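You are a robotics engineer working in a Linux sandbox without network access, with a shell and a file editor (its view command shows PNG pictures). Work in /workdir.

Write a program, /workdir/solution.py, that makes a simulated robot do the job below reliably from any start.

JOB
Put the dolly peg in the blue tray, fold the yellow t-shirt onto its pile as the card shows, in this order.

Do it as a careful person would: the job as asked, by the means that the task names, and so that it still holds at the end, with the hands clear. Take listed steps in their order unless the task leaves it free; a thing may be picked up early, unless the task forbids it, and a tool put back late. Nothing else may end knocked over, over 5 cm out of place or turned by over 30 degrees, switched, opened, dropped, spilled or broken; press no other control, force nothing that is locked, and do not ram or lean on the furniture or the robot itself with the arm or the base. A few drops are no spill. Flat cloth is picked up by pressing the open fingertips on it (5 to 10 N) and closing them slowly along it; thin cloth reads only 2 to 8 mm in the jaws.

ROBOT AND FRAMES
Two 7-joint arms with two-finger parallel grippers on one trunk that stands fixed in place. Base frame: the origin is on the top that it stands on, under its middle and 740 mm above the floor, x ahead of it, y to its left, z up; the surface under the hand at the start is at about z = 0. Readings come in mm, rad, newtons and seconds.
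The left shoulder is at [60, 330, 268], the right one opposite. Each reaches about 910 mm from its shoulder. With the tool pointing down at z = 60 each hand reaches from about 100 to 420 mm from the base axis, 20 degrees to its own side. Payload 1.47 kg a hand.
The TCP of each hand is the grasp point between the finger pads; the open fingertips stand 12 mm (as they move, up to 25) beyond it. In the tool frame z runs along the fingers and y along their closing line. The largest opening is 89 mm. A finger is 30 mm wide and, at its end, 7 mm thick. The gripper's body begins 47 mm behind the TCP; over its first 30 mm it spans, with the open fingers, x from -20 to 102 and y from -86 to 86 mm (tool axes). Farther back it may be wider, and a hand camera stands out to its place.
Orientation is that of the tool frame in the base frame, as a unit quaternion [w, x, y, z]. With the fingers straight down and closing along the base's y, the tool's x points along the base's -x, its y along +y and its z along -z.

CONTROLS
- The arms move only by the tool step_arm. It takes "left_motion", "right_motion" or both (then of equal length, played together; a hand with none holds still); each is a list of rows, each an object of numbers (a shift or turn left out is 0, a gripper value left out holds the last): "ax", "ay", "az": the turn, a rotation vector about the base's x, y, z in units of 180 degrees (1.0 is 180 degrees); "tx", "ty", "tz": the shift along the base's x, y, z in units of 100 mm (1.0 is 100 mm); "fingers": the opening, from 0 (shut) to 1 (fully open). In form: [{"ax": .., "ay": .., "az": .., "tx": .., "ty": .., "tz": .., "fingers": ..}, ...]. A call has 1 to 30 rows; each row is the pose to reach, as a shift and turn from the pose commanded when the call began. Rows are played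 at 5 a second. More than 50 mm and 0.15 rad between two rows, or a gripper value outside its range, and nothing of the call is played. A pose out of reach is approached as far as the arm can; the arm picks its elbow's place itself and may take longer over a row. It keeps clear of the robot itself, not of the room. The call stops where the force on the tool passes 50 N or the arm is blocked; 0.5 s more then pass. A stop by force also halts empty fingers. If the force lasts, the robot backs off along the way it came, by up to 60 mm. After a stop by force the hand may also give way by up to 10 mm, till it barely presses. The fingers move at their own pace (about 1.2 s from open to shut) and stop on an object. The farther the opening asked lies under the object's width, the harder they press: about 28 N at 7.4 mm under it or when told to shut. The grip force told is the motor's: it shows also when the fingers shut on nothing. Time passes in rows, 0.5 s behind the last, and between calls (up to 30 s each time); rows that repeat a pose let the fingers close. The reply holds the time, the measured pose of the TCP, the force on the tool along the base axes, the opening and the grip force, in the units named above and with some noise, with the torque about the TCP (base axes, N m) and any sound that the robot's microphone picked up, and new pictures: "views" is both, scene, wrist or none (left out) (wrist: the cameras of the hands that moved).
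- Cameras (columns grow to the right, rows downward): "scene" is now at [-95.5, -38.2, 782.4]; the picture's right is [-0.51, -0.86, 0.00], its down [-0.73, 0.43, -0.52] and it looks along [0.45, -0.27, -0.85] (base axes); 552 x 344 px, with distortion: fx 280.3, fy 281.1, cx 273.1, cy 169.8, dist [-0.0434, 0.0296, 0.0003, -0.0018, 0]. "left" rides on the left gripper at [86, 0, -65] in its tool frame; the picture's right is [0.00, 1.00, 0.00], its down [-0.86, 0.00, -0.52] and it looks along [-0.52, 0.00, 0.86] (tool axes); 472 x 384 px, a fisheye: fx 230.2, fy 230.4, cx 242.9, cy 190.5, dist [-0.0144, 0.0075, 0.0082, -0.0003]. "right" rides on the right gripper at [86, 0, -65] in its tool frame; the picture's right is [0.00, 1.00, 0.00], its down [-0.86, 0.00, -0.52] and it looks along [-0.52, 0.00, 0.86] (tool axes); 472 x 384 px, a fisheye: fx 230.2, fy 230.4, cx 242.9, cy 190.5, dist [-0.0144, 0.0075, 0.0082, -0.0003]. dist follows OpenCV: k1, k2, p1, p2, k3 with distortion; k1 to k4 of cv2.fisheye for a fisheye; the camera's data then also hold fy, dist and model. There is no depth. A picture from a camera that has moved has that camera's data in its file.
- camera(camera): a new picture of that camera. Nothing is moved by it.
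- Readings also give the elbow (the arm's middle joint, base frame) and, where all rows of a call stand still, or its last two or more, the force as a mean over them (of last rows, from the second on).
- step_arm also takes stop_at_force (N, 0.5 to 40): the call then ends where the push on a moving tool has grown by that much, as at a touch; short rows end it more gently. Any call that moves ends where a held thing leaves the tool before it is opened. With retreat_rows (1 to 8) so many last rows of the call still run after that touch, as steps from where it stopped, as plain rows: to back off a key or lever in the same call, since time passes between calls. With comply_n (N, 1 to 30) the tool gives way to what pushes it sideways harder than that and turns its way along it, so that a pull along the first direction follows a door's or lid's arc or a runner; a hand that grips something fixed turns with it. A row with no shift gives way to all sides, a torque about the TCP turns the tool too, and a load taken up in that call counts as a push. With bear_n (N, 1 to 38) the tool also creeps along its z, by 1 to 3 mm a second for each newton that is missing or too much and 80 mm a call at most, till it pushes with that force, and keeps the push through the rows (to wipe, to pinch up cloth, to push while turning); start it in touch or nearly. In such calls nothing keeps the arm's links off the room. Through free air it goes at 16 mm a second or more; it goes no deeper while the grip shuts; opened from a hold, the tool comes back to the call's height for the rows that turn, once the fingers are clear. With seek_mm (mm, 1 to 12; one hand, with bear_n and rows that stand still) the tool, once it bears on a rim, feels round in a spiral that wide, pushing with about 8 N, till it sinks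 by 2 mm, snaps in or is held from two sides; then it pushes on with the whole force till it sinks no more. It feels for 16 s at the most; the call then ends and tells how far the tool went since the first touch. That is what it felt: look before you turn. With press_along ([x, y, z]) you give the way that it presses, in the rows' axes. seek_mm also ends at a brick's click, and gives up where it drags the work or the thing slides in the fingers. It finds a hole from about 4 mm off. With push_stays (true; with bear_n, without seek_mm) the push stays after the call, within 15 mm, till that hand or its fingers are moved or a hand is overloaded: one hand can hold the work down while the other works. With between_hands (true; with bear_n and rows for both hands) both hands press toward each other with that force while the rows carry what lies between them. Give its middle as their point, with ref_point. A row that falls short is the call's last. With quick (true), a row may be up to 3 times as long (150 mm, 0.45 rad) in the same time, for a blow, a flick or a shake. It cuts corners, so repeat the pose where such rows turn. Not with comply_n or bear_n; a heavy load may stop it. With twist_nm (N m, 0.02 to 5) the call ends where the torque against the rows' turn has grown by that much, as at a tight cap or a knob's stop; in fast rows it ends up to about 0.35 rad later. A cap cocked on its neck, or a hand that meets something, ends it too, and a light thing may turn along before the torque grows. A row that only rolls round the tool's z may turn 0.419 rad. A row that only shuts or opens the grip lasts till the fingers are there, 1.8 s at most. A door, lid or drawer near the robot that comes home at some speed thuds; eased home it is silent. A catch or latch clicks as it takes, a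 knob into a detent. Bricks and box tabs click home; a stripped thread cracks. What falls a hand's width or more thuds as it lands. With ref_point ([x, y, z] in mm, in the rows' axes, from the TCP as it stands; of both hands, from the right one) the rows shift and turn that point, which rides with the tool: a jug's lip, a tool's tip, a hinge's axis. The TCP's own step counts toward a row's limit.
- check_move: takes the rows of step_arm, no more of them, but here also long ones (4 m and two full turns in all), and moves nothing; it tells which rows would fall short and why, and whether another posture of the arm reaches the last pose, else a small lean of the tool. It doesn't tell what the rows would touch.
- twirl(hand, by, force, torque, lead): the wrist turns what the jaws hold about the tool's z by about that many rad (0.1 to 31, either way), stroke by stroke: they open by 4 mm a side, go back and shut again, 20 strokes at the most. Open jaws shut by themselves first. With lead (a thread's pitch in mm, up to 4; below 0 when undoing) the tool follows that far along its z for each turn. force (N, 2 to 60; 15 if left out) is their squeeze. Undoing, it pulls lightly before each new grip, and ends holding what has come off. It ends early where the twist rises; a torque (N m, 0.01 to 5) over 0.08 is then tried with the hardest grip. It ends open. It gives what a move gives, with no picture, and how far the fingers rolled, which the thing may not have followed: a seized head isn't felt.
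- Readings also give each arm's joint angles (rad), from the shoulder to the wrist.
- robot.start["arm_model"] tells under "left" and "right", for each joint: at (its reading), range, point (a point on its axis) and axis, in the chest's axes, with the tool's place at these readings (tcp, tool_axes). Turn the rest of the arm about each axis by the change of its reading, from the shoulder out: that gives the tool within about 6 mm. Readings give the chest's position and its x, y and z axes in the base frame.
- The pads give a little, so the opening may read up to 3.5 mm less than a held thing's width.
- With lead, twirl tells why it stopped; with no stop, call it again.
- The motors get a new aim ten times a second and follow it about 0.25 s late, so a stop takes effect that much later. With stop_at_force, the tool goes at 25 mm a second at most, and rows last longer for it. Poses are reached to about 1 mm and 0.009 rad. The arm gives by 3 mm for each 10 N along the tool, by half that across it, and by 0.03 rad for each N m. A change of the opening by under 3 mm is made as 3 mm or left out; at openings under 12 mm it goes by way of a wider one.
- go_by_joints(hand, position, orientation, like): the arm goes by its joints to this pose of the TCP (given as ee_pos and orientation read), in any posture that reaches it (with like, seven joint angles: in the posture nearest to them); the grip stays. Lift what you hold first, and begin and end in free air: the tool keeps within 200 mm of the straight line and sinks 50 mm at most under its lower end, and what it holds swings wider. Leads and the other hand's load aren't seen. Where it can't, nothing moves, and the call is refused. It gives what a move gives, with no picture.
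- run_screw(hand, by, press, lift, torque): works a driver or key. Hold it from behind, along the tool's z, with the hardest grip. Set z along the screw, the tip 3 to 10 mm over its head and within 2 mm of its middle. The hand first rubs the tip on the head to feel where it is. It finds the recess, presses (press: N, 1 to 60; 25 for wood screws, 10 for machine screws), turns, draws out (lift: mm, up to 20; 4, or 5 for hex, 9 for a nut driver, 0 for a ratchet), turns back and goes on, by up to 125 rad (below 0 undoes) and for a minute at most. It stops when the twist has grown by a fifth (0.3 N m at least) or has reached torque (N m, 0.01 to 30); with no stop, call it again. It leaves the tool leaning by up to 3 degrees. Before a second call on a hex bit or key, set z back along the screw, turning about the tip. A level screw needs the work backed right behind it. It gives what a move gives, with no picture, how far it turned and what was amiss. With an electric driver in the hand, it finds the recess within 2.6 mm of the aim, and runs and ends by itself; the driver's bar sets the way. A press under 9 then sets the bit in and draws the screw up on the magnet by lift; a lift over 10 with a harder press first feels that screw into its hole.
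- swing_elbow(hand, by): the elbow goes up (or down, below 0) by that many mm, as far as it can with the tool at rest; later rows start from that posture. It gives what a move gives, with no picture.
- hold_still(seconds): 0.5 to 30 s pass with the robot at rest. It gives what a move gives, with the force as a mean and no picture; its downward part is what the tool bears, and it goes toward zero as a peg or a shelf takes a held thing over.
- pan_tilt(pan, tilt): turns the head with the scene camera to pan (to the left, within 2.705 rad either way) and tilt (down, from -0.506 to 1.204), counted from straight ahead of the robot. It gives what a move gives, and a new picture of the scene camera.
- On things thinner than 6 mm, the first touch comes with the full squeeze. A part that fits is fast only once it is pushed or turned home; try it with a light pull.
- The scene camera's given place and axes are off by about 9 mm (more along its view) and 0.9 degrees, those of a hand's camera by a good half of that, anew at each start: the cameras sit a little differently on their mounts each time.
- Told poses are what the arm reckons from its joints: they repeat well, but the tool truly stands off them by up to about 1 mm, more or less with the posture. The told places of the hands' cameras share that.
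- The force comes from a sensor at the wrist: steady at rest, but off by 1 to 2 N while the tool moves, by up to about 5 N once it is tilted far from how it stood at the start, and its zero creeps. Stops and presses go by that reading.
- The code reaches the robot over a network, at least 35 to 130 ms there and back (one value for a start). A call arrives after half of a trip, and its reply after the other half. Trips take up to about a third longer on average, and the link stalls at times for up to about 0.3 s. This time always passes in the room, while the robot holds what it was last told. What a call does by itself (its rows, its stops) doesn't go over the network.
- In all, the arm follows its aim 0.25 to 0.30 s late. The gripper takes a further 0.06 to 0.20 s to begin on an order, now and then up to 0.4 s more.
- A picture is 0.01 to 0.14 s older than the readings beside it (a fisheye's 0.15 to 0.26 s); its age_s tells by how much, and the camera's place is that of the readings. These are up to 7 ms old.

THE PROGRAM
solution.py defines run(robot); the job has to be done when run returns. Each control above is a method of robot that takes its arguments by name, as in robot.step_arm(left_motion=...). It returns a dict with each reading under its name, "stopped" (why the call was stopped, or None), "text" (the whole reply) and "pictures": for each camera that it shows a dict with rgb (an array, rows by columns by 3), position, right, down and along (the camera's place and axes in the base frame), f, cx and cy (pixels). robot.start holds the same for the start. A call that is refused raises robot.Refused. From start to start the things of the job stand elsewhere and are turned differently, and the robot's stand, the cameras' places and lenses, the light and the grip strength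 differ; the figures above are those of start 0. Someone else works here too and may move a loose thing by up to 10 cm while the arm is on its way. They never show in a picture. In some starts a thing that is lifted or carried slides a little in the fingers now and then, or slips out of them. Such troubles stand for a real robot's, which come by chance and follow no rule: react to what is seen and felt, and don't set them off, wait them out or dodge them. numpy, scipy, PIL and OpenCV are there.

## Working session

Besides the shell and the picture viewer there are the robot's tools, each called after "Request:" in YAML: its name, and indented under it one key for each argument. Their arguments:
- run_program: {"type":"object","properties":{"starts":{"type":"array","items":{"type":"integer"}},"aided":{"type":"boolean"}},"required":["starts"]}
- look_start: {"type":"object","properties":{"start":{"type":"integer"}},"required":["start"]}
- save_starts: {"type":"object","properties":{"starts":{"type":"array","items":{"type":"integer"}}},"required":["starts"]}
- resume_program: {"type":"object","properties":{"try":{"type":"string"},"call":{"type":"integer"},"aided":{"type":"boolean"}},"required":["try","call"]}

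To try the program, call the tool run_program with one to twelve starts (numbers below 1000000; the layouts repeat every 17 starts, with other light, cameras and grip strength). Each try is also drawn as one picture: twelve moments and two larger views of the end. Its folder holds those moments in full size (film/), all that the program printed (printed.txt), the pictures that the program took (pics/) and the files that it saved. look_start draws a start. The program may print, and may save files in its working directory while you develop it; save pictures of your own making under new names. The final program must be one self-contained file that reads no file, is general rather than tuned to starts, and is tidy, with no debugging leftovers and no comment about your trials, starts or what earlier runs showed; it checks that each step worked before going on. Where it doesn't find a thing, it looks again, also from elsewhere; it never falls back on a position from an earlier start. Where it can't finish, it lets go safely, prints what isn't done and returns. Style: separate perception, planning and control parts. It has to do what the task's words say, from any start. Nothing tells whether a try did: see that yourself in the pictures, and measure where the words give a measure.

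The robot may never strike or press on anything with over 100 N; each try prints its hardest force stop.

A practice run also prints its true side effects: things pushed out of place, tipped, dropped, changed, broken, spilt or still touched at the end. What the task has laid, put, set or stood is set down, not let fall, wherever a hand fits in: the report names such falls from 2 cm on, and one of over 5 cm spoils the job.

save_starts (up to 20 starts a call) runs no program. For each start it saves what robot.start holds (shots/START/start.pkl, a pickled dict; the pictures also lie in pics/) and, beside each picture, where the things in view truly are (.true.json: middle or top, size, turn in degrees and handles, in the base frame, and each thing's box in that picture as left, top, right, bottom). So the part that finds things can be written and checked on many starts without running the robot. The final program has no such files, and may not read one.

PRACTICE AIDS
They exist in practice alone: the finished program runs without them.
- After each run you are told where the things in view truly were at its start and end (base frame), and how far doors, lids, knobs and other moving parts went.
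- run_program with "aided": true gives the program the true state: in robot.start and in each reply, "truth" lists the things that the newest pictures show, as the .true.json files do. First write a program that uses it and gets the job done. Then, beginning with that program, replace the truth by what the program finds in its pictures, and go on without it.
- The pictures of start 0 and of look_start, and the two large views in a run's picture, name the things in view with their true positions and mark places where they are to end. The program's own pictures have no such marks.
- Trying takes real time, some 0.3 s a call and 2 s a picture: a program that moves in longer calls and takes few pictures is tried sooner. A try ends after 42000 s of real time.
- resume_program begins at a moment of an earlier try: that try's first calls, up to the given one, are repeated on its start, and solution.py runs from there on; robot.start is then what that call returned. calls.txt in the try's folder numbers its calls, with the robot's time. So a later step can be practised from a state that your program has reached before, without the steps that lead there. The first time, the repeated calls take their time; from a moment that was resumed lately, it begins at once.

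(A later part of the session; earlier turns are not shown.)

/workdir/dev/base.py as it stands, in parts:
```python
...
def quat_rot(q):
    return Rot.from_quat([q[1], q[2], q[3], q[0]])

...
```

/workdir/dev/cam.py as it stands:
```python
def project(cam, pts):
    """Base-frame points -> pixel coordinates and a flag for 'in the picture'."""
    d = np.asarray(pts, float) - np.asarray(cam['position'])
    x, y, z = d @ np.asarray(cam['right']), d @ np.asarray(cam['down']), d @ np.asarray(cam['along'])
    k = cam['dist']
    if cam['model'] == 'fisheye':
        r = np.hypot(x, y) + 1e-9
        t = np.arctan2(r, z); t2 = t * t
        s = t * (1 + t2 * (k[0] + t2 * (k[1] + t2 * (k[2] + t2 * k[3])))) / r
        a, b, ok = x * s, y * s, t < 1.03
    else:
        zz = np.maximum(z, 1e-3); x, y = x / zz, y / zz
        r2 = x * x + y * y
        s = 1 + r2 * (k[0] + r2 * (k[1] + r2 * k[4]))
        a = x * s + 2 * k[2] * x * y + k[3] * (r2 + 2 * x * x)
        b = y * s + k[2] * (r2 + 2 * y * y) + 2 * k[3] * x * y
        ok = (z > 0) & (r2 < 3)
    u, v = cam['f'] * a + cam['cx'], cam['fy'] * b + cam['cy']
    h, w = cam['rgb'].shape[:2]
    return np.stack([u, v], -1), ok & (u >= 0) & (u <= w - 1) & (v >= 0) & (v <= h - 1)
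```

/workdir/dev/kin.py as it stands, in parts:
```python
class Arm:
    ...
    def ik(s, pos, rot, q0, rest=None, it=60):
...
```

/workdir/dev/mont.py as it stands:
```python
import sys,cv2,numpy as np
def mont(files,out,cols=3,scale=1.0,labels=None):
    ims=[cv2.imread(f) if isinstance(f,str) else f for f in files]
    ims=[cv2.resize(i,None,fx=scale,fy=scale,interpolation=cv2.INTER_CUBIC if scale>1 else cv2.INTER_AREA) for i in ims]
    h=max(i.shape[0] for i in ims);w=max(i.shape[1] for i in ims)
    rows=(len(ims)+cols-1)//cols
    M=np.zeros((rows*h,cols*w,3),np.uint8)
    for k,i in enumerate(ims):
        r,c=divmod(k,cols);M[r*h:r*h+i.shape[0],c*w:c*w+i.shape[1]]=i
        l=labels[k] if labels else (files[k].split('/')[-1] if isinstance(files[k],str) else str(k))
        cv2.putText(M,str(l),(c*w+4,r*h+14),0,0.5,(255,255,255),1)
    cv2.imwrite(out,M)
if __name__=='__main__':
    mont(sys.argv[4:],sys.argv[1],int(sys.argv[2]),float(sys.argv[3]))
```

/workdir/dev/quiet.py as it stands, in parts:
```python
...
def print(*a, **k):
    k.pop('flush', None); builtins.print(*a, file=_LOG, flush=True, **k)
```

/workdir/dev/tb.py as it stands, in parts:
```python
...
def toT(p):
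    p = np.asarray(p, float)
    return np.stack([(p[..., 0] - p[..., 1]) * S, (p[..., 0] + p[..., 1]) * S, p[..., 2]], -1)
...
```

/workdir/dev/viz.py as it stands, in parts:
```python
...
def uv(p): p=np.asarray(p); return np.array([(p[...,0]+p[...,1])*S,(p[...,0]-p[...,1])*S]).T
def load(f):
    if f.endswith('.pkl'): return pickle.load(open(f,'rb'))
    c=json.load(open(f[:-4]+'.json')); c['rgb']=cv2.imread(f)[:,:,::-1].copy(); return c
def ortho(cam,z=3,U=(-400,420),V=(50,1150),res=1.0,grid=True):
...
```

View /workdir/dev/m1.png

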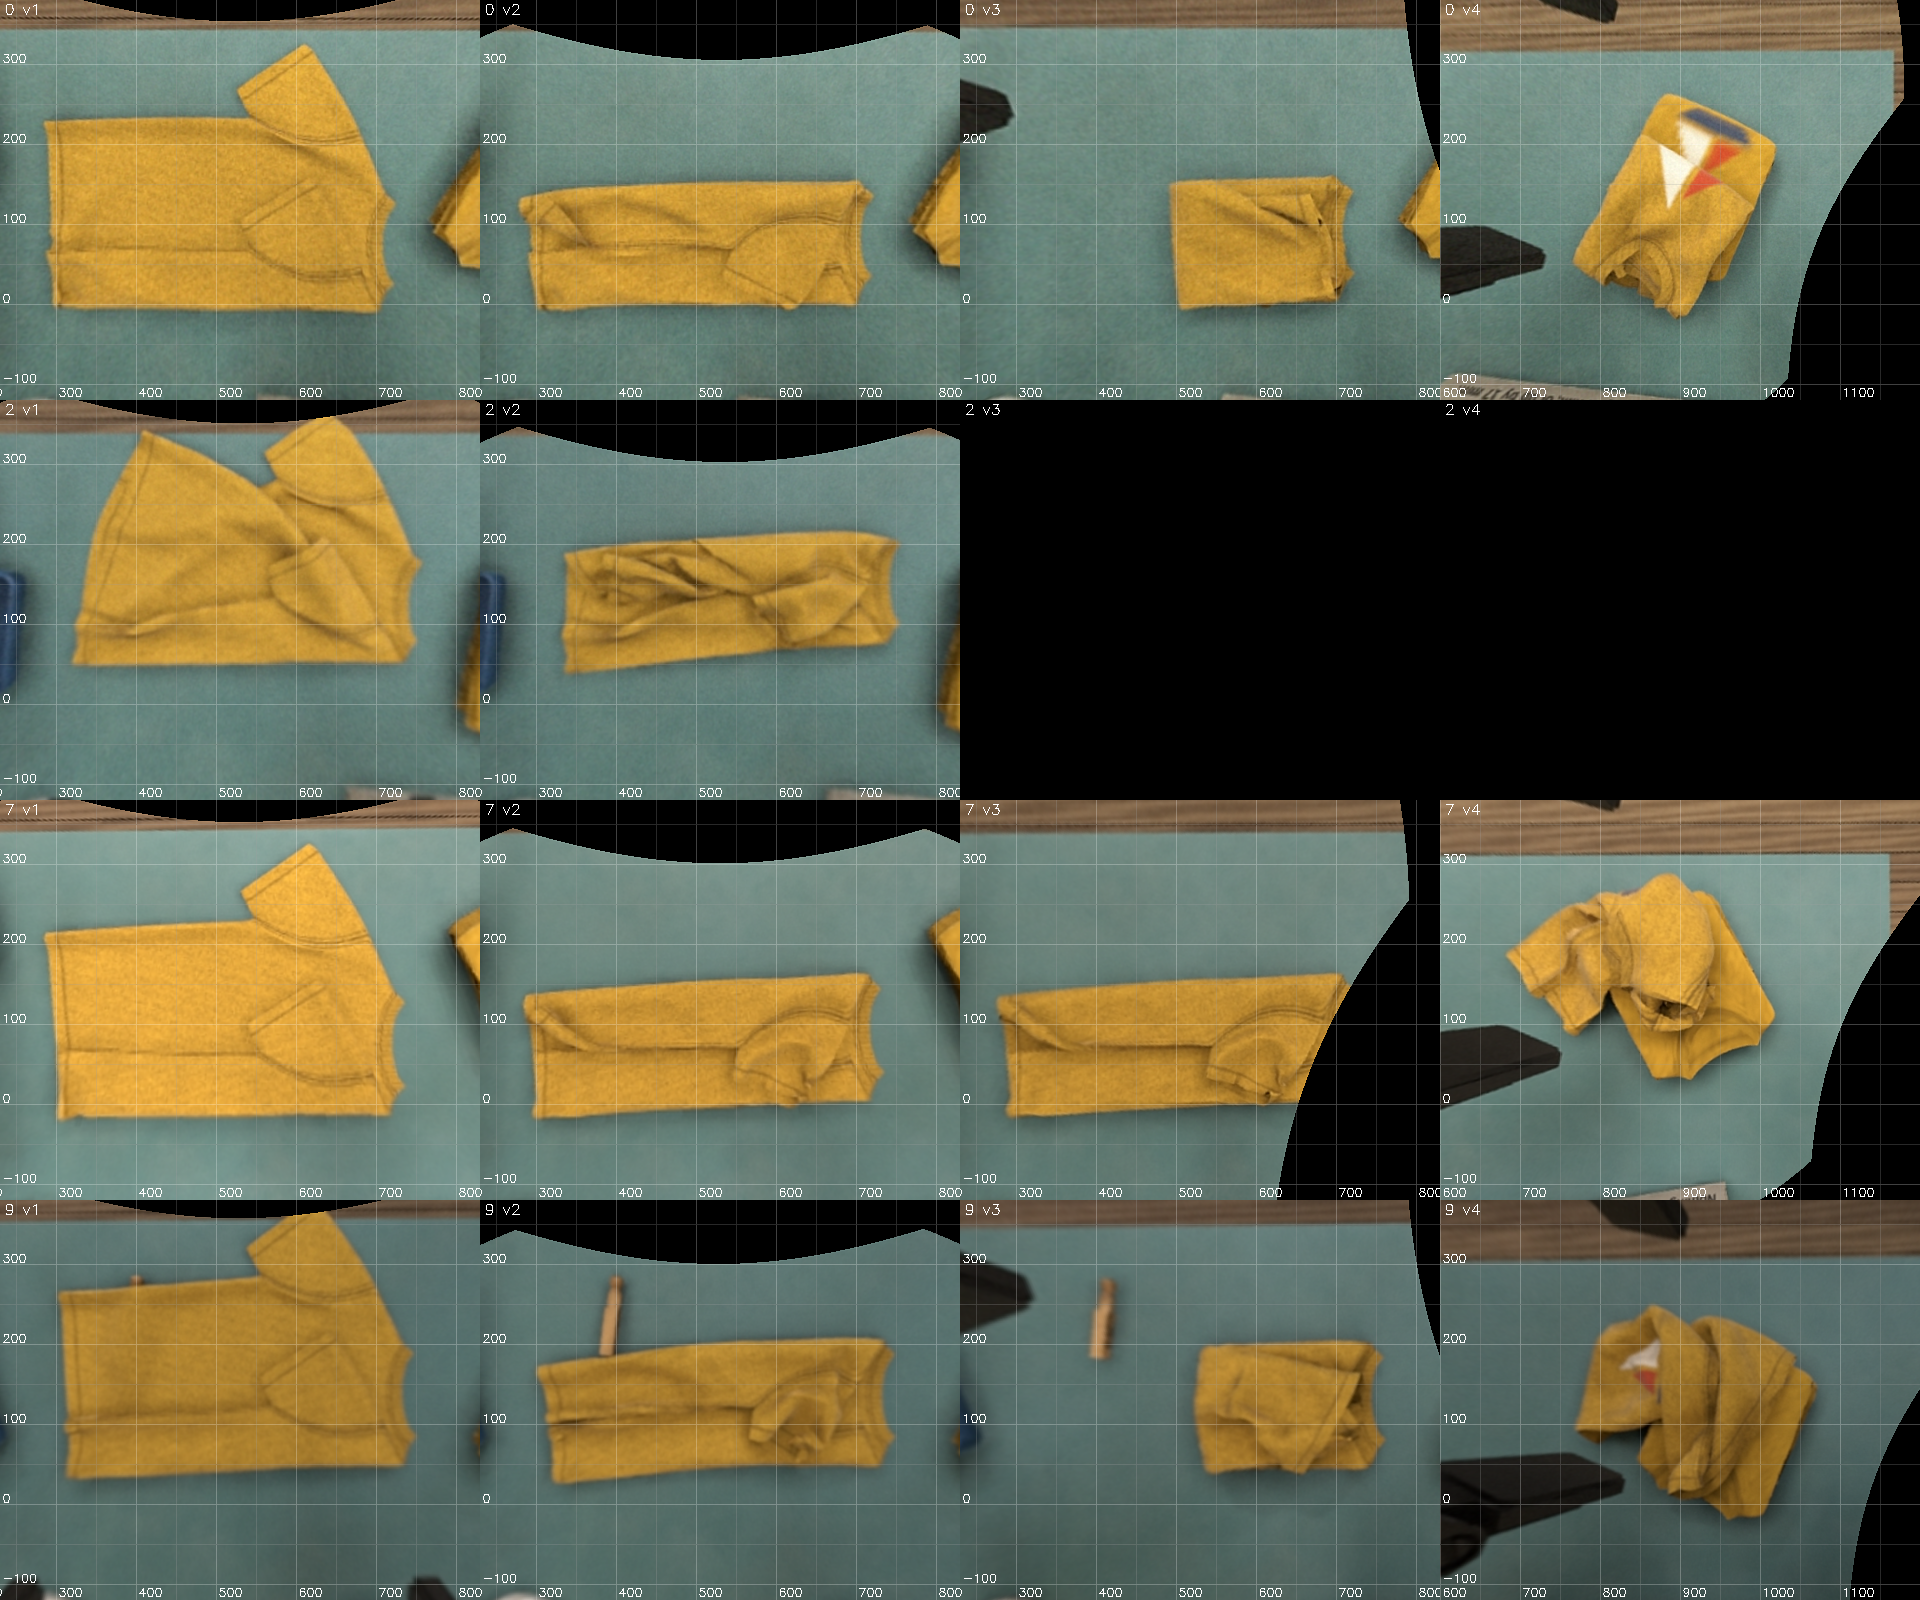

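```bash
cd /workdir/dev; python3 - <<'E'
import json
tr=json.load(open('../shots/0/pics/000_scene.true.json'))
for t in (tr if isinstance(tr,list) else tr['things']): print(t)
E
ls ../runs/007_start0/pics ../runs/007_start2/pics | head -50; cat > t.py <<'E'
from viz import *
exec(open('tb.py').read())
ims=[];lab=[]
for s in (0,2,3,4,7,8,9,12):
    f=sorted(x for x in glob.glob(f'../runs/007_start{s}/pics/*right.png') if '000_' not in x)[0]
    c=load(f)
    tr=json.load(open(f'../shots/{s}/pics/000_right.true.json'))+json.load(open(f'../shots/{s}/pics/000_scene.true.json'))
    im=ortho(c,z=38,U=(-110,310),V=(700,1150),res=1,grid=False)
    for t in tr:
        if t['name']=='folded yellow t-shirt':
            cc=toT(t['centre']);a=math.radians(t['yaw']+45);sx,sy=t['size'][:2]
            P=np.array([cc[:2]+i*sx/2*np.array([math.cos(a),math.sin(a)])+j*sy/2*np.array([-math.sin(a),math.cos(a)]) for i,j in((-1,-1),(-1,1),(1,1),(1,-1))])
            cv2.polylines(im,[np.int32(np.c_[P[:,0]-700,310-P[:,1]])],True,(0,0,255) if cc[2]>20 else (255,0,0),1)
    ims.append(im);lab.append(str(s)+str(toT(c['position']).round()))
mont(ims,'m1.png',4,1,lab)
E
python3 t.py
```

```text
{'name': 'dolly peg', 'centre': [642.0, -356.0, 8.0], 'size': [100.0, 16.0, 16.0], 'yaw': -111.0, 'tilt': 0, 'foot_top_z': [0.0, 16.0], 'box': [236, 98, 262, 105]}
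{'name': 'dolly tray', 'top': [206.0, 18.0, 4.0], 'size': [94.0, 144.0], 'yaw': 109.0}
{'name': 'yellow t-shirt', 'centre': [377.0, -259.0, 2.0], 'corners': [[424.0, 22.0, 2.0], [118.0, -162.0, 3.0], [475.0, -519.0, 3.0], [659.0, -213.0, 2.0]], 'top_z': 8.0, 'own_corners': [[659.0, -213.0, 2.0], [424.0, 22.0, 2.0], [118.0, -162.0, 3.0], [475.0, -519.0, 3.0]], 'lies_open': 1.0, 'neck': [234.0, -402.0, 2.0], 'box': [176, 114, 323, 244]}
{'name': 'folding card', 'centre': [363.0, -704.0, 133.0], 'size': [420.0, 193.0, 265.0], 'yaw': 128.0, 'tilt': 0, 'foot_top_z': [0.0, 265.0], 'box': [369, 32, 407, 141]}
{'name': 'blue tray', 'centre': [206.0, 18.0, 15.0], 'size': [100.0, 150.0, 30.0], 'yaw': 109.0, 'tilt': 0, 'foot_top_z': [0.0, 30.0], 'box': [172, 218, 234, 279]}
{'name': 'folded yellow t-shirt', 'centre': [725.0, -537.0, 31.0], 'size': [189.0, 229.0, 21.0], 'yaw': 108.0, 'tilt': 0, 'foot_top_z': [21.0, 42.0], 'box': [246, 49, 308, 92]}
{'name': 'folded yellow t-shirt', 'centre': [733.0, -542.0, 10.0], 'size': [189.0, 229.0, 21.0], 'yaw': 106.0, 'tilt': 0, 'foot_top_z': [-2.0, 22.0], 'box': [247, 70, 308, 95]}
../runs/007_start0/pics:
000_left.json
000_left.png
000_right.json
000_right.png
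000_scene.json
000_scene.png
003_right.json
003_right.png
020_scene.json
020_scene.png
022_scene.json
022_scene.png
027_right.json
027_right.png
037_right.json
037_right.png
044_scene.json
044_scene.png
049_right.json
049_right.png
056_scene.json
056_scene.png
058_scene.json
058_scene.png
062_right.json
062_right.png
063_scene.json
063_scene.png

../runs/007_start2/pics:
000_left.json
000_left.png
000_right.json
000_right.png
000_scene.json
000_scene.png
003_right.json
003_right.png
020_scene.json
020_scene.png
023_scene.json
023_scene.png
028_right.json
028_right.png
039_right.json
039_right.pngTraceback (most recent call last):
  File "/workdir/dev/t.py", line 7, in <module>
    tr=json.load(open(f'../shots/{s}/pics/000_right.true.json'))+json.load(open(f'../shots/{s}/pics/000_scene.true.json'))
       ~~~~~~~~~~~~~~~~~~~~~~~~~~~~~~~~~~~~~~~~~~~~~~~~~~~~~~~~~^~~~~~~~~~~~~~~~~~~~~~~~~~~~~~~~~~~~~~~~~~~~~~~~~~~~~~~~~~
TypeError: unsupported operand type(s) for +: 'dict' and 'dict'
```

View /workdir/dev/m1.png

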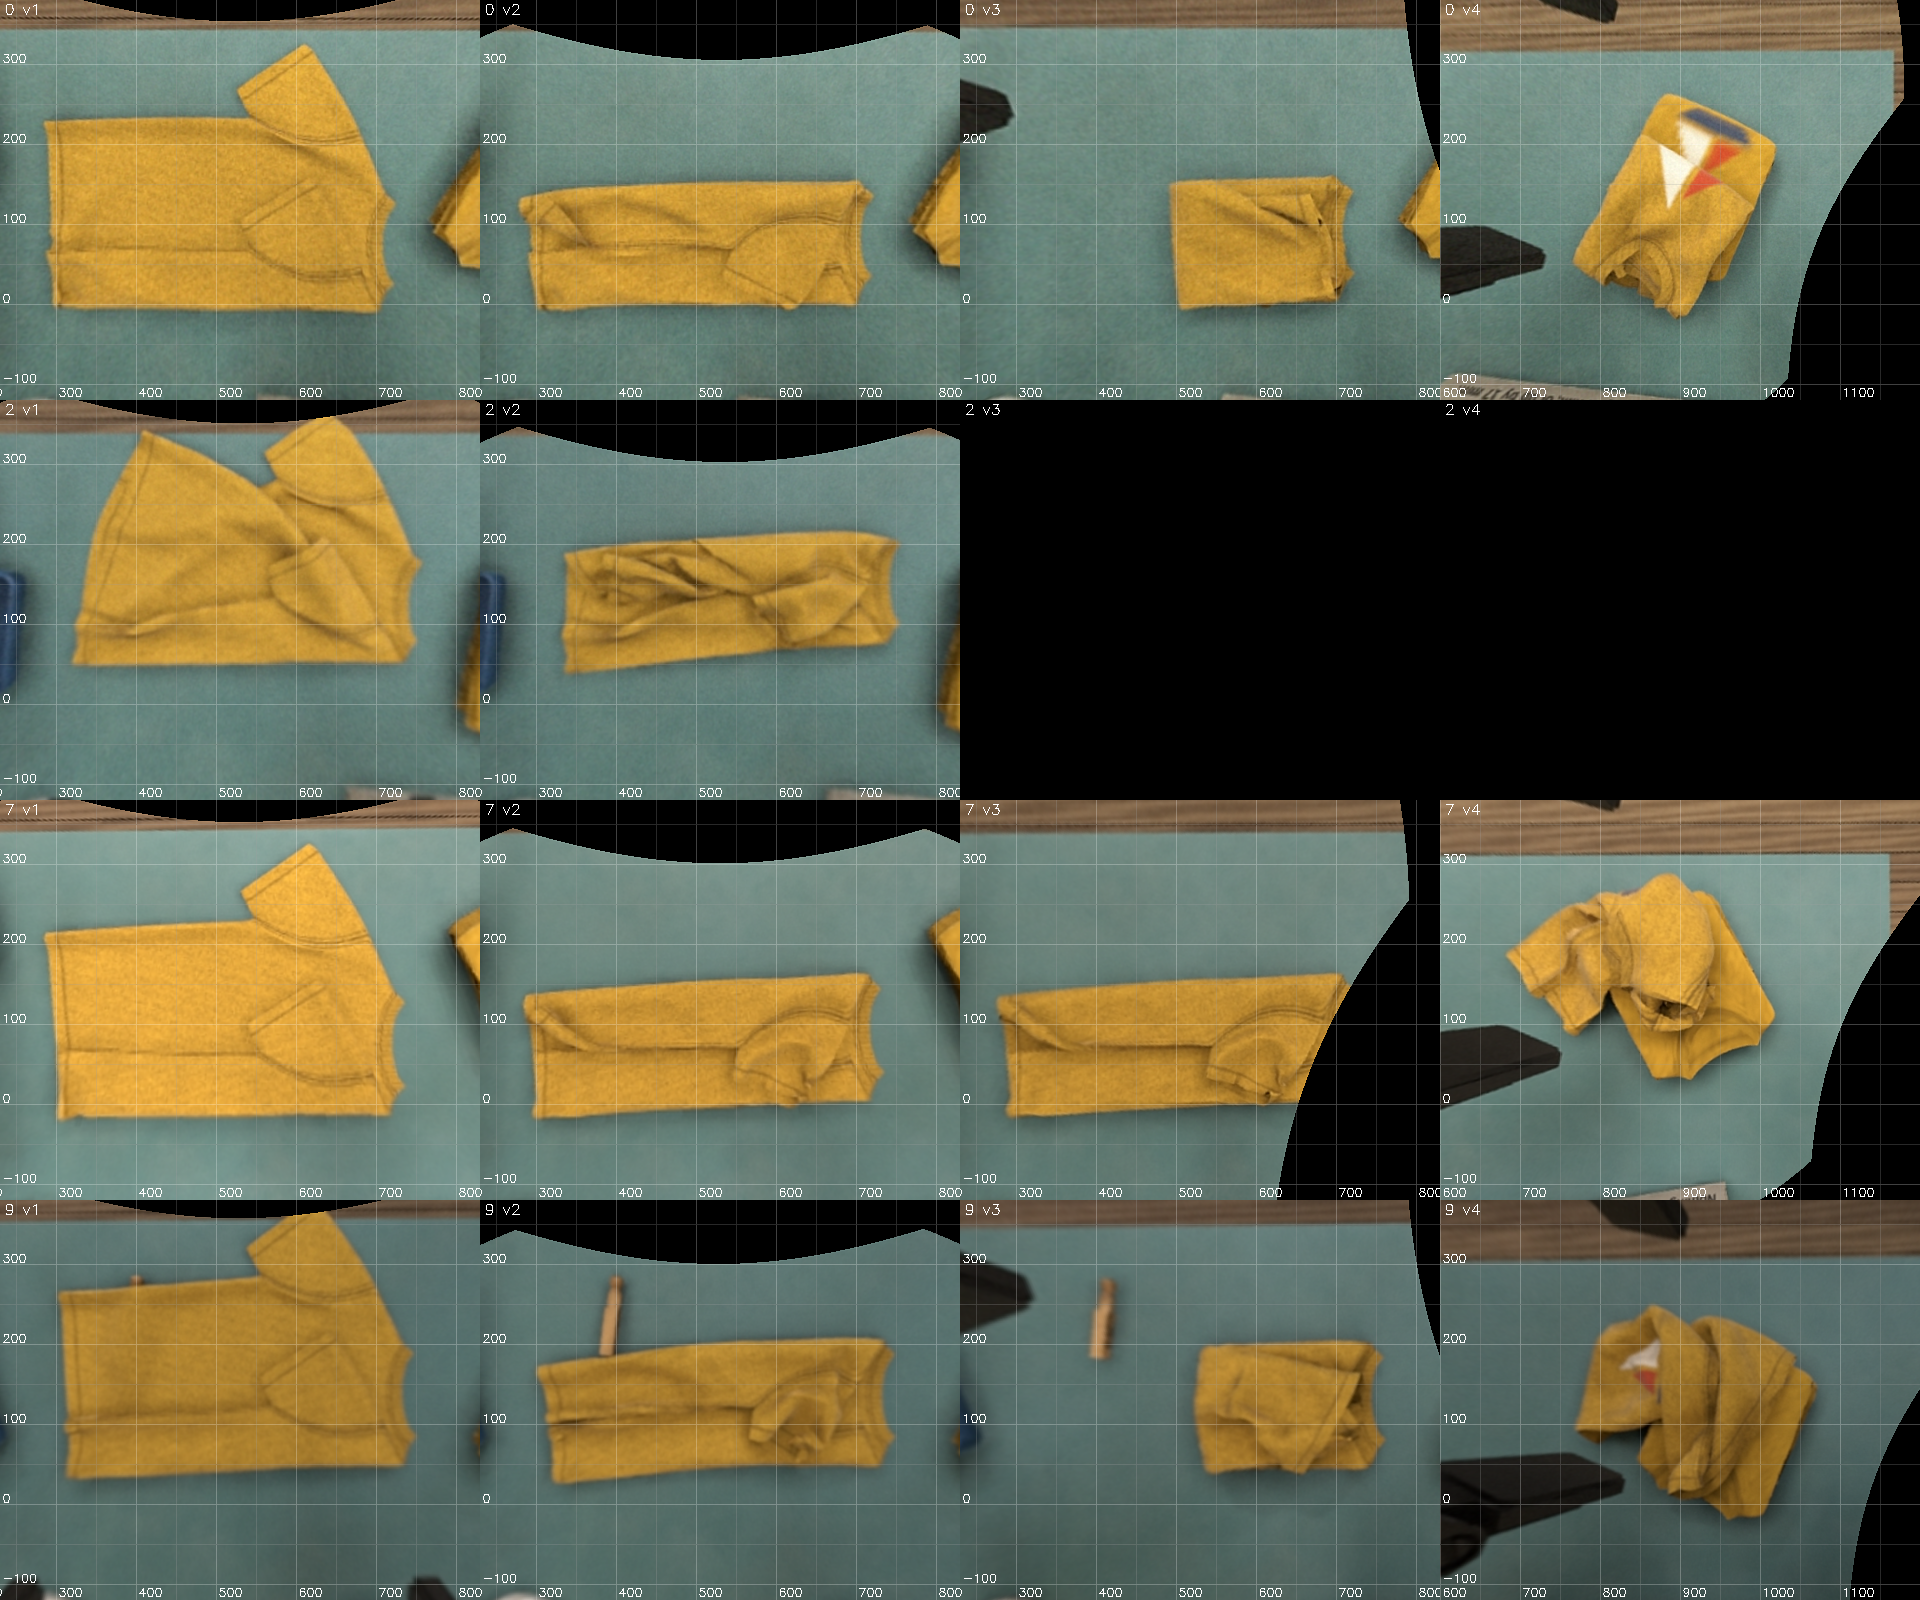

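```bash
cd /workdir/dev; cat >> viz.py <<'E'
def truth(s):
    out=[]
    for c in ('scene','right','left'):
        t=json.load(open(f'/workdir/shots/{s%17}/pics/000_{c}.true.json'))
        out+=[v for v in t.values() if isinstance(v,list)][0]
    return out
E
sed -i "s/^    tr=json.*/    tr=truth(s)/" t.py; python3 t.py && echo ok
```

```text
ok
```

View /workdir/dev/m1.png

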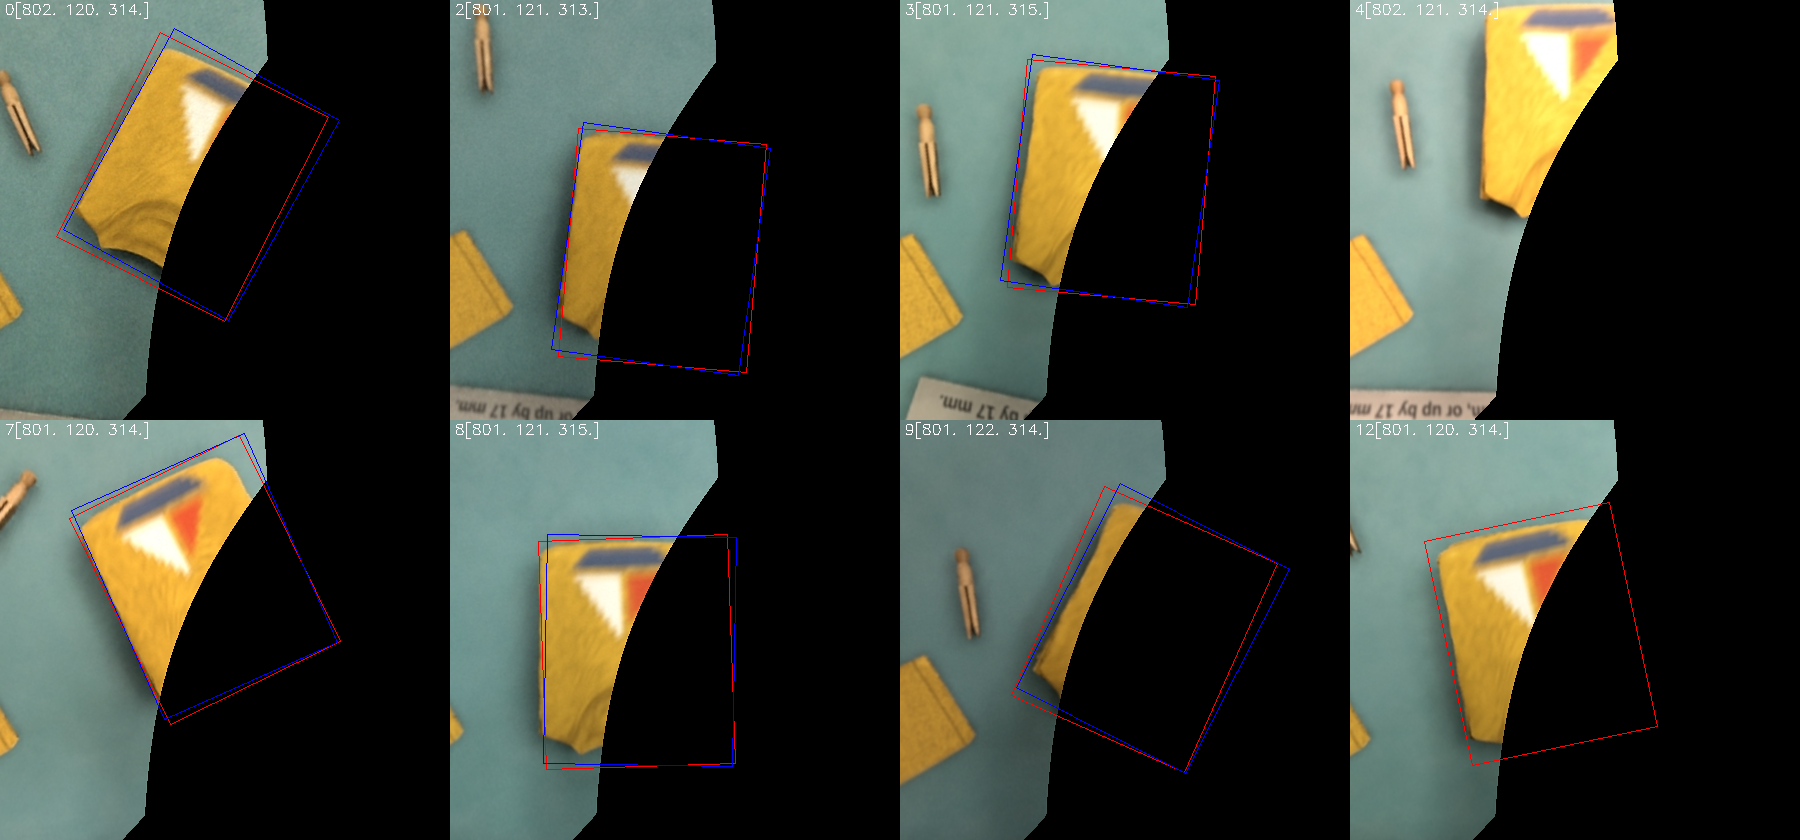

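```bash
cd /workdir/dev; cat > t.py <<'E'
from viz import *
ims=[];lab=[]
for s in (0,1,2,5,9,13):
    for h in ('left','right'):
        c=load(f'../shots/{s}/pics/000_{h}.png')
        ims.append(c['rgb'][190:330,90:400,::-1].copy());lab.append(f'{s}{h} f{c["f"]:.0f} {c["cx"]:.0f} {c["cy"]:.0f} {c["rgb"].shape[:2]}')
mont(ims,'m1.png',4,1.5,lab)
for s in range(17):
    st=pickle.load(open(f'../shots/{s}/start.pkl','rb'))
    o=[]
    for h in ('left','right'):
        c=st['pictures'][h];R=quat_rot(st[h+'_orientation']).inv()
        o.append('%s w%.1f f%.0f c%.0f,%.0f %s mount %s %s'%(np.round(np.r_[uv(st[h+'_ee_pos'])[::-1],st[h+'_ee_pos'][2]]).astype(int),st[h+'_width'],c['f'],c['cx'],c['cy'],c['rgb'].shape[:2],R.apply(np.array(c['position'])-st[h+'_ee_pos']).round(1),R.apply(c['along']).round(2)))
    print(s,*o)
E
python3 t.py
```

```text
0 [376 270 268] w88.8 f230 c243,190 (384, 472) mount [ 86.3   1.1 -63.6] [-0.52  0.    0.86] [640 -44 254] w88.8 f230 c243,190 (384, 472) mount [ 86.7   0.1 -64.6] [-0.52  0.    0.86]
1 [364 330 279] w88.8 f230 c243,190 (384, 472) mount [ 86.5   0.9 -63.7] [-0.51  0.    0.86] [538 -86 274] w88.8 f230 c243,190 (384, 472) mount [ 86.7  -0.7 -64.5] [-0.52  0.    0.86]
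2 [375 271 254] w88.8 f230 c243,190 (384, 472) mount [ 86.6  -0.6 -63.7] [-0.52 -0.    0.86] [638 -51 245] w88.8 f230 c243,190 (384, 472) mount [ 84.8   0.2 -63.5] [-0.52 -0.    0.86]
3 [303 248 295] w88.8 f230 c243,190 (384, 472) mount [ 86.7  -0.6 -63.7] [-0.52 -0.    0.86] [641  -7 257] w88.8 f230 c243,190 (384, 472) mount [ 85.9   0.2 -64.6] [-0.52 -0.    0.86]
4 [304 245 331] w88.8 f230 c243,190 (384, 472) mount [ 85.7  -0.6 -63.9] [-0.52  0.    0.86] [ 632 -108  307] w88.8 f230 c243,190 (384, 472) mount [ 86.4   0.4 -64.8] [-0.52  0.    0.86]
5 [347 306 316] w88.9 f230 c243,190 (384, 472) mount [ 86.4   0.7 -63.7] [-0.52 -0.    0.86] [560 -84 342] w88.9 f230 c243,190 (384, 472) mount [ 86.7  -0.3 -64.8] [-0.52 -0.    0.86]
6 [380 265 287] w88.8 f230 c243,190 (384, 472) mount [ 85.8   0.1 -64. ] [-0.52  0.    0.86] [640 -26 236] w88.8 f230 c243,190 (384, 472) mount [ 86.7   0.  -64.2] [-0.52  0.    0.86]
7 [299 253 299] w88.8 f230 c243,190 (384, 472) mount [ 84.7   0.1 -60.1] [-0.52  0.    0.86] [641  18 263] w88.8 f230 c243,190 (384, 472) mount [ 86.4  -0.2 -64.7] [-0.52  0.    0.86]
8 [372 327 295] w88.9 f230 c243,190 (384, 472) mount [ 85.8  -0.1 -64. ] [-0.52  0.    0.86] [638 -58 307] w88.9 f230 c243,190 (384, 472) mount [ 86.3   0.3 -64.5] [-0.52 -0.    0.85]
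9 [364 349 301] w88.7 f230 c243,190 (384, 472) mount [ 85.7   0.2 -63.7] [-0.52  0.    0.86] [640 -39 267] w88.7 f230 c243,190 (384, 472) mount [ 86.6   0.3 -64.7] [-0.52 -0.    0.86]
10 [315 233 332] w88.7 f230 c243,190 (384, 472) mount [ 86.1   0.4 -64.3] [-0.52 -0.    0.86] [585 -99 342] w88.7 f230 c243,190 (384, 472) mount [ 86.5   0.2 -64.7] [-0.52  0.    0.86]
11 [369 280 251] w88.8 f230 c243,190 (384, 472) mount [ 86.5  -0.5 -63.5] [-0.52 -0.    0.86] [648 -10 331] w88.8 f230 c243,190 (384, 472) mount [ 85.8   0.1 -64.8] [-0.52 -0.    0.86]
12 [324 331 313] w88.8 f230 c243,190 (384, 472) mount [ 86.7   1.1 -63.9] [-0.52 -0.    0.86] [563 -12 305] w88.8 f230 c243,190 (384, 472) mount [ 87.   -0.6 -64.6] [-0.52 -0.    0.86]
13 [366 283 212] w88.9 f230 c243,190 (384, 472) mount [ 86.9  -0.1 -63.9] [-0.52  0.    0.86] [652 -53 270] w88.9 f230 c243,190 (384, 472) mount [ 86.1  -0.2 -64.7] [-0.52 -0.    0.86]
14 [345 308 267] w88.8 f230 c243,190 (384, 472) mount [ 86.5   0.8 -63.8] [-0.52 -0.    0.86] [635 -88 304] w88.8 f230 c243,190 (384, 472) mount [ 86.7  -0.4 -64.8] [-0.52  0.    0.86]
15 [333 321 339] w88.8 f230 c243,190 (384, 472) mount [ 86.7   0.8 -63.6] [-0.52 -0.    0.86] [640 -36 311] w88.8 f230 c243,190 (384, 472) mount [ 86.8  -0.5 -64.7] [-0.52 -0.    0.86]
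16 [326 217 340] w88.8 f230 c243,190 (384, 472) mount [ 85.6  -0.  -63.8] [-0.52 -0.    0.86] [ 639 -136  234] w88.8 f230 c243,190 (384, 472) mount [ 86.5   0.5 -64.8] [-0.52 -0.    0.85]
```

View /workdir/dev/m1.png

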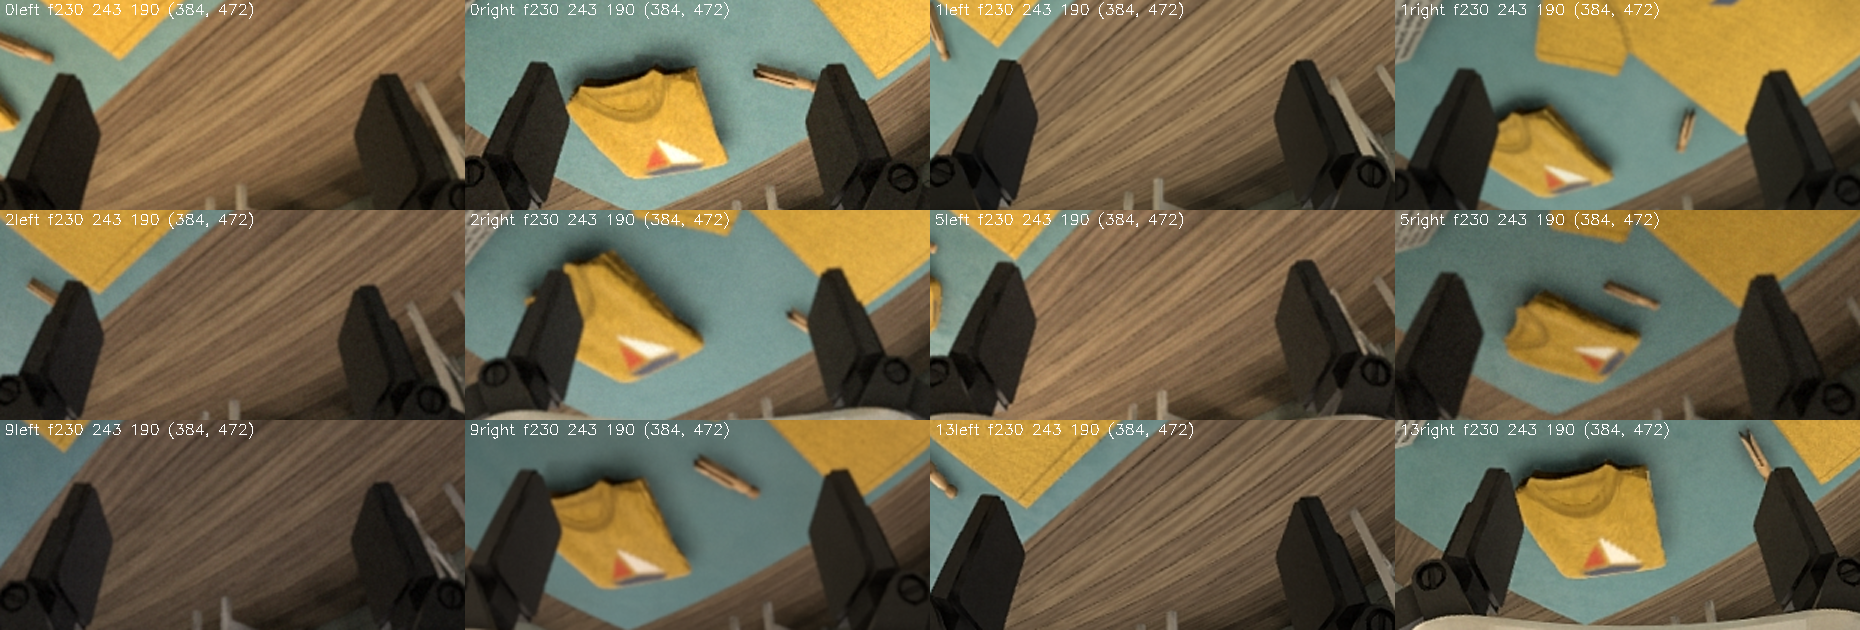

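```bash
cd /workdir; cut -c1-400 runs/008_start0/calls.txt | sed -n 5,20p; cat runs/008_start0/printed.txt | head; cd dev; python3 - <<'E'
from viz import *
log=pickle.load(open('../runs/008_start1/ik.pkl','rb'))
print(log[3]['right'][3]); print(log[32]['right'][3])
st=pickle.load(open('../shots/1/start.pkl','rb')); print(st.keys()); print({k:(v if k!='rgb' else '') for k,v in st['pictures']['right'].items()})
exec(open('tb.py').read())
for s in range(17):
    for t in truth(s):
        if t['name']=='folding card':
            c=toT(t['centre']);a=math.radians(t['yaw']+45);sx,sy=t['size'][:2]
            P=np.array([c[:2]+i*sx/2*np.array([math.cos(a),math.sin(a)])+j*sy/2*np.array([-math.sin(a),math.cos(a)]) for i in(-1,1) for j in(-1,1)])
            P=P[np.argsort(-P[:,1])[:2]];P=P[np.argsort(P[:,0])]
            pl=[u for u in truth(s) if u['name']=='folded yellow t-shirt' and u['centre'][2]>20][0]
            print(s,'front foot',P.round().tolist(),'pile',toT(pl['centre']).round(),pl['yaw']+135);break
c=load('../runs/008_start9/hem_done_right.pkl');d=load('../runs/008_start9/slv_done.pkl')
mont([ortho(c,z=8,U=(-50,330),V=(400,800),res=.6),ortho(d,z=8,U=(-150,230),V=(400,800),res=.6)],'m1.png',2,1,['a','b'])
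E
```

```text
5 19.5 s step_arm
6 19.6 s camera
7 19.6 s camera
8 22.3 s step_arm
9 22.4 s camera
10 22.4 s camera
11 24.5 s step_arm
12 27.2 s step_arm
13 28.3 s hold_still
14 28.4 s camera
15 28.4 s camera
16 28.5 s camera
17 32.4 s go_by_joints
18 33.4 s step_arm
19 47.2 s step_arm
20 47.3 s camera
time: 9.2
left_ee_pos: [445.3, 92.2, 280.0]
left_orientation: [0.0, -0.381, 0.925, -0.001]
left_force: [0.3, -0.1, 0.2]
left_wrist_torque: [0.02, 0.04, -0.01]
left_width: 88.8
left_gripper_force: 0.0
left_joint angles: [0.354, -0.087, 0.19, 1.984, 0.017, 1.241, -1.822]
left_elbow: [80.9, 312.0, 564.1]
right_ee_pos: [497.2, -183.4, 128.9]
right_orientation: [0.0, 0.925, -0.381, 0.002]
right_force: [-0.3, -0.8, -0.1]
right_wrist_torque: [0.12, -0.04, 0.0]
right_width: 88.8
right_gripper_force: 0.0
right_joint angles: [-0.002, 0.106, 0.33, 2.225, -0.051, 0.812, 1.145]
right_elbow: [141.2, -313.0, 554.0]
right joints allow a turn about the tool's z of: [1.92, -4.189]
chest position: [0.1, 0.0, 268.0]
chest axes: [[1.0, 0.0, 0.0], [0.0, 1.0, 0.0], [0.0, 0.0, 1.0]]
head pan, tilt: [-0.44, 0.986]
time: 47.5
left_ee_pos: [445.3, 92.2, 280.1]
left_orientation: [0.0, -0.381, 0.925, -0.001]
left_force: [0.4, -0.2, 0.3]
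left_wrist_torque: [0.03, 0.06, 0.0]
left_width: 88.8
left_gripper_force: 0.0
left_joint angles: [0.354, -0.087, 0.19, 1.986, 0.017, 1.241, -1.822]
left_elbow: [80.9, 312.0, 564.1]
right_ee_pos: [637.7, -253.6, 348.5]
right_orientation: [0.021, 0.648, 0.761, 0.017]
right_force: [-0.7, -0.4, -0.3]
right_wrist_torque: [0.05, -0.1, 0.0]
right_width: 88.8
right_gripper_force: 0.0
right_joint angles: [0.033, 0.349, 0.136, 1.258, -0.056, 1.485, -1.569]
right_elbow: [209.1, -318.0, 525.9]
right joints allow a turn about the tool's z of: [4.712, -1.571]
chest position: [0.1, 0.0, 268.0]
chest axes: [[1.0, 0.0001, 0.0], [-0.0001, 1.0, 0.0], [0.0, 0.0, 1.0]]
head pan, tilt: [-0.44, 0.986]
dict_keys(['stopped', 'text', 'time', 'left_ee_pos', 'left_orientation', 'left_force', 'left_wrist_torque', 'left_width', 'left_gripper_force', 'left_joint angles', 'left_elbow', 'right_ee_pos', 'right_orientation', 'right_force', 'right_wrist_torque', 'right_width', 'right_gripper_force', 'right_joint angles', 'right_elbow', 'chest position', 'chest axes', 'head pan, tilt', 'pictures', 'arm_model'])
{'position': array([ 232.6, -442.2,  338.3]), 'right': array([-0.,  1.,  0.]), 'down': array([ 0.86, -0.  ,  0.51]), 'along': array([ 0.51,  0.  , -0.86]), 'f': 230.2, 'cx': 242.9, 'cy': 190.5, 'fy': 230.4, 'dist': array([-0.01,  0.01,  0.01, -0.  ]), 'model': 'fisheye', 'age_s': 0.239, 'rgb': ''}
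0 front foot [[558.0, -120.0], [975.0, -171.0]] pile [892. 133.  31.] 243.0Traceback (most recent call last):
  File "<stdin>", line 12, in <module>
IndexError: list index out of range
```

```bash
cd /workdir/dev; cat > t.py <<'E'
from viz import *
exec(open('tb.py').read())
for s in range(17):
    o=''
    for t in truth(s):
        if t['name']=='folding card':
            c=toT(t['centre']);a=math.radians(t['yaw']+45);sx,sy=t['size'][:2]
            P=np.array([c[:2]+i*sx/2*np.array([math.cos(a),math.sin(a)])+j*sy/2*np.array([-math.sin(a),math.cos(a)]) for i in(-1,1) for j in(-1,1)])
            P=P[np.argsort(-P[:,1])[:2]];P=P[np.argsort(P[:,0])]
            o=P.round().tolist()
    print(s,'front foot',o,[(toT(u['centre']).round().tolist(),u['yaw']+135) for u in truth(s) if u['name'].startswith('folded')][:2])
c=load('../runs/008_start9/hem_done_right.pkl');d=load('../runs/008_start9/slv_done.pkl')
mont([ortho(c,z=8,U=(-50,330),V=(400,800),res=.7),ortho(d,z=8,U=(-150,230),V=(400,800),res=.7)],'m1.png',2,1,['a','b'])
E
python3 t.py
```

```text
0 front foot [[558.0, -120.0], [975.0, -171.0]] [([892.0, 133.0, 31.0], 243.0), ([902.0, 135.0, 10.0], 241.0)]
1 front foot [[497.0, -182.0], [916.0, -160.0]] []
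2 front foot [[672.0, -114.0], [1090.0, -158.0]] [([912.0, 59.0, 31.0], 265.0), ([911.0, 61.0, 10.0], 262.0)]
3 front foot [[716.0, -87.0], [1126.0, -174.0]] [([911.0, 128.0, 31.0], 265.0), ([910.0, 129.0, 10.0], 262.0)]
4 front foot [[657.0, -107.0], [1076.0, -114.0]] []
5 front foot [[522.0, -148.0], [942.0, -155.0]] []
6 front foot [[673.0, -145.0], [1092.0, -116.0]] [([969.0, 94.0, 31.0], 298.0), ([968.0, 97.0, 10.0], 295.0)]
7 front foot [[538.0, -184.0], [954.0, -126.0]] [([905.0, 150.0, 31.0], 296.0), ([904.0, 153.0, 10.0], 294.0)]
8 front foot [[574.0, -149.0], [992.0, -193.0]] [([887.0, 78.0, 31.0], 272.0), ([890.0, 79.0, 10.0], 269.0)]
9 front foot [[671.0, -156.0], [1090.0, -186.0]] [([945.0, 100.0, 31.0], 246.0), ([953.0, 102.0, 10.0], 243.0)]
10 front foot [[468.0, -175.0], [887.0, -160.0]] []
11 front foot [[646.0, -100.0], [1066.0, -115.0]] [([956.0, 81.0, 31.0], 278.0), ([956.0, 81.0, 31.0], 278.0)]
12 front foot [[481.0, -142.0], [901.0, -150.0]] [([891.0, 96.0, 31.0], 282.0), ([891.0, 96.0, 31.0], 282.0)]
13 front foot [[566.0, -145.0], [985.0, -160.0]] [([890.0, 112.0, 31.0], 238.0), ([897.0, 114.0, 10.0], 235.0)]
14 front foot [[679.0, -172.0], [1098.0, -150.0]] []
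15 front foot [[643.0, -144.0], [1061.0, -180.0]] [([933.0, 57.0, 31.0], 249.0), ([941.0, 59.0, 10.0], 247.0)]
16 front foot [[594.0, -173.0], [1014.0, -173.0]] []
```

```bash
cd /workdir; awk '{printf "%s:%s:%s ", $1,$2,substr($4,1,4)}' runs/007_start0/calls.txt; echo; cut -c1-200 runs/007_start0/log.txt 2>/dev/null || cut -c1-200 runs/007_start0/printed.txt | grep -v shirt; for s in 4 9 5; do awk '{printf "%s:%s:%s ", $1,$2,substr($4,1,4)}' runs/008_start$s/calls.txt; echo; done
```

```text
1:2.6:step 2:4.7:go_b 3:4.8:came 4:7.2:step 5:9.6:step 6:14.7:step 7:15.9:step 8:19.7:step 9:22.5:go_b 10:25.9:go_b 11:28.4:step 12:38.0:step 13:43.8:step 14:43.9:came 15:48.6:step 16:48.7:came 17:51.6:step 18:55.5:step 19:56.6:hold 20:56.7:came 21:60.5:step 22:69.9:step 23:75.2:step 24:78.2:step 25:82.0:step 26:83.1:hold 27:83.2:came 28:85.6:step 29:87.2:step 30:96.6:step 31:101.5:step 32:101.5:came 33:104.0:step 34:106.7:step 35:107.8:hold 36:107.8:came 37:111.1:step 38:112.5:step 39:118.5:step 40:125.1:step 41:125.2:came 42:129.4:step 43:129.5:came 44:132.9:step 45:134.3:step 46:135.4:hold 47:135.4:came 48:135.5:came 
peg t=14.7 real=44  r [132 158  33] F[0.0, 0.4, -0.2] w15.6 e[ 262 -109  554]
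R 1 pile [892.36875786 132.93607486  31.        ] 243.0
pinched t=38.0 real=406  l [554 301  29] F[-2.1, -1.2, 7.4] w3.2 e[ 94 289 351] | r [541 -82  28] F[0.8, -0.5, 7.1] w4.8 e[ 290 -190  565]
  !! left err 9.8 None
key t=43.8 real=575  l [306 419 348] F[0.7, -1.1, 0.3] w3.2 e[-110  288  554] | r [681 399 354] F[-0.5, 1.3, 0.4] w4.0 e[404 -18 474]
key t=48.6 real=731  l [307  15  35] F[0.2, 0.0, 1.5] w3.2 e[ -4 171 475] | r [685 -15  27] F[1.4, 0.8, 2.5] w4.0 e[ 431 -305  494]
  !! left err 58.5 stopped in row 5 (right hand): the arm was blocked (forearm on something outside); the commanded pose is now the measured one
  !! right err 60.7 stopped in row 5 (right hand): the arm was blocked (forearm on something outside); the commanded pose is now the measured one
v1 t=55.5 real=829  
axis 2.1594698414963927 [293.34038858  58.97784607   0.        ]
pinched t=69.9 real=1096  l [308 212  28] F[-1.7, -0.8, 7.7] w6.0 e[-23 259 513] | r [605 308  24] F[-0.6, -1.2, 6.9] w4.4 e[335  41 446]
side2 t=75.2 real=1272  l [309  75  28] F[0.0, 0.0, 2.1] w4.0 e[ 11 127 428] | r [612   0  32] F[1.4, -0.4, 2.1] w2.4 e[357 -93 537]
  !! left err 63.7 None
  !! right err 54.7 None
v2 t=82.0 real=1418  
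pinched t=96.6 real=1744  r [307  62  27] F[1.3, -0.3, 5.5] w8.0 e[ 320 -216  561]
hem t=101.5 real=1927  l [200 330 173] F[-0.7, 0.5, 0.0] w35.2 e[-194  293  565] | r [701  72  36] F[0.8, -0.8, -0.1] w6.0 e[ 555 -180  369]
v3 t=106.7 real=2052  
pinched t=118.5 real=2405  r [675  85  35] F[-0.5, 0.9, 7.5] w10.0 e[ 451 -177  508]
hang t=125.1 real=2621  l [200 330 173] F[-0.6, 0.3, -0.1] w35.2 e[-194  293  565] | r [944 252 291] F[0.0, 0.0, -0.4] w8.8 e[518 -97 413]
laid t=129.4 real=2766  l [200 330 173] F[-0.6, 0.5, 0.0] w35.2 e[-194  293  565] | r [845  44  77] F[3.3, 0.8, 8.3] w9.2 e[ 499 -280  443]
v4 t=134.3 real=2893  
1:1.9:step 2:4.7:go_b 3:6.9:go_b 4:8.4:step 5:12.2:step 6:12.3:came 7:12.4:came 8:15.3:step 9:15.3:came 10:15.4:came 11:19.0:step 12:21.2:step 13:22.2:hold 14:22.3:came 15:22.4:came 16:22.4:came 17:25.4:go_b 18:27.1:step 19:35.9:step 20:36.0:came 21:39.7:step 22:39.8:came 23:43.4:step 24:44.6:step 25:45.6:hold 26:45.7:came 27:45.8:came 
1:2.0:step 2:4.8:go_b 3:7.0:go_b 4:8.4:step 5:16.5:step 6:16.6:came 7:16.6:came 8:19.3:step 9:19.4:came 10:19.4:came 11:22.3:step 12:24.4:step 13:25.5:hold 14:25.5:came 15:25.6:came 16:25.6:came 17:29.2:go_b 18:30.4:step 19:35.1:step 20:35.1:came 21:37.7:step 22:37.8:came 23:41.3:step 24:42.4:step 25:43.5:hold 26:43.5:came 27:43.5:came 
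1:2.0:step 2:6.6:go_b 3:10.7:go_b 4:12.2:step 5:17.5:step 6:17.6:came 7:17.8:came 8:20.5:step 9:20.7:came 10:20.8:came 11:23.7:step 12:26.4:step 13:27.5:hold 14:27.6:came 15:27.8:came 16:27.9:came 17:29.7:go_b 18:30.9:step 19:45.0:step 20:45.1:came 21:47.7:step 22:47.9:came 23:50.5:step 24:52.3:step 25:53.5:hold 26:53.6:came 27:53.7:came 
```

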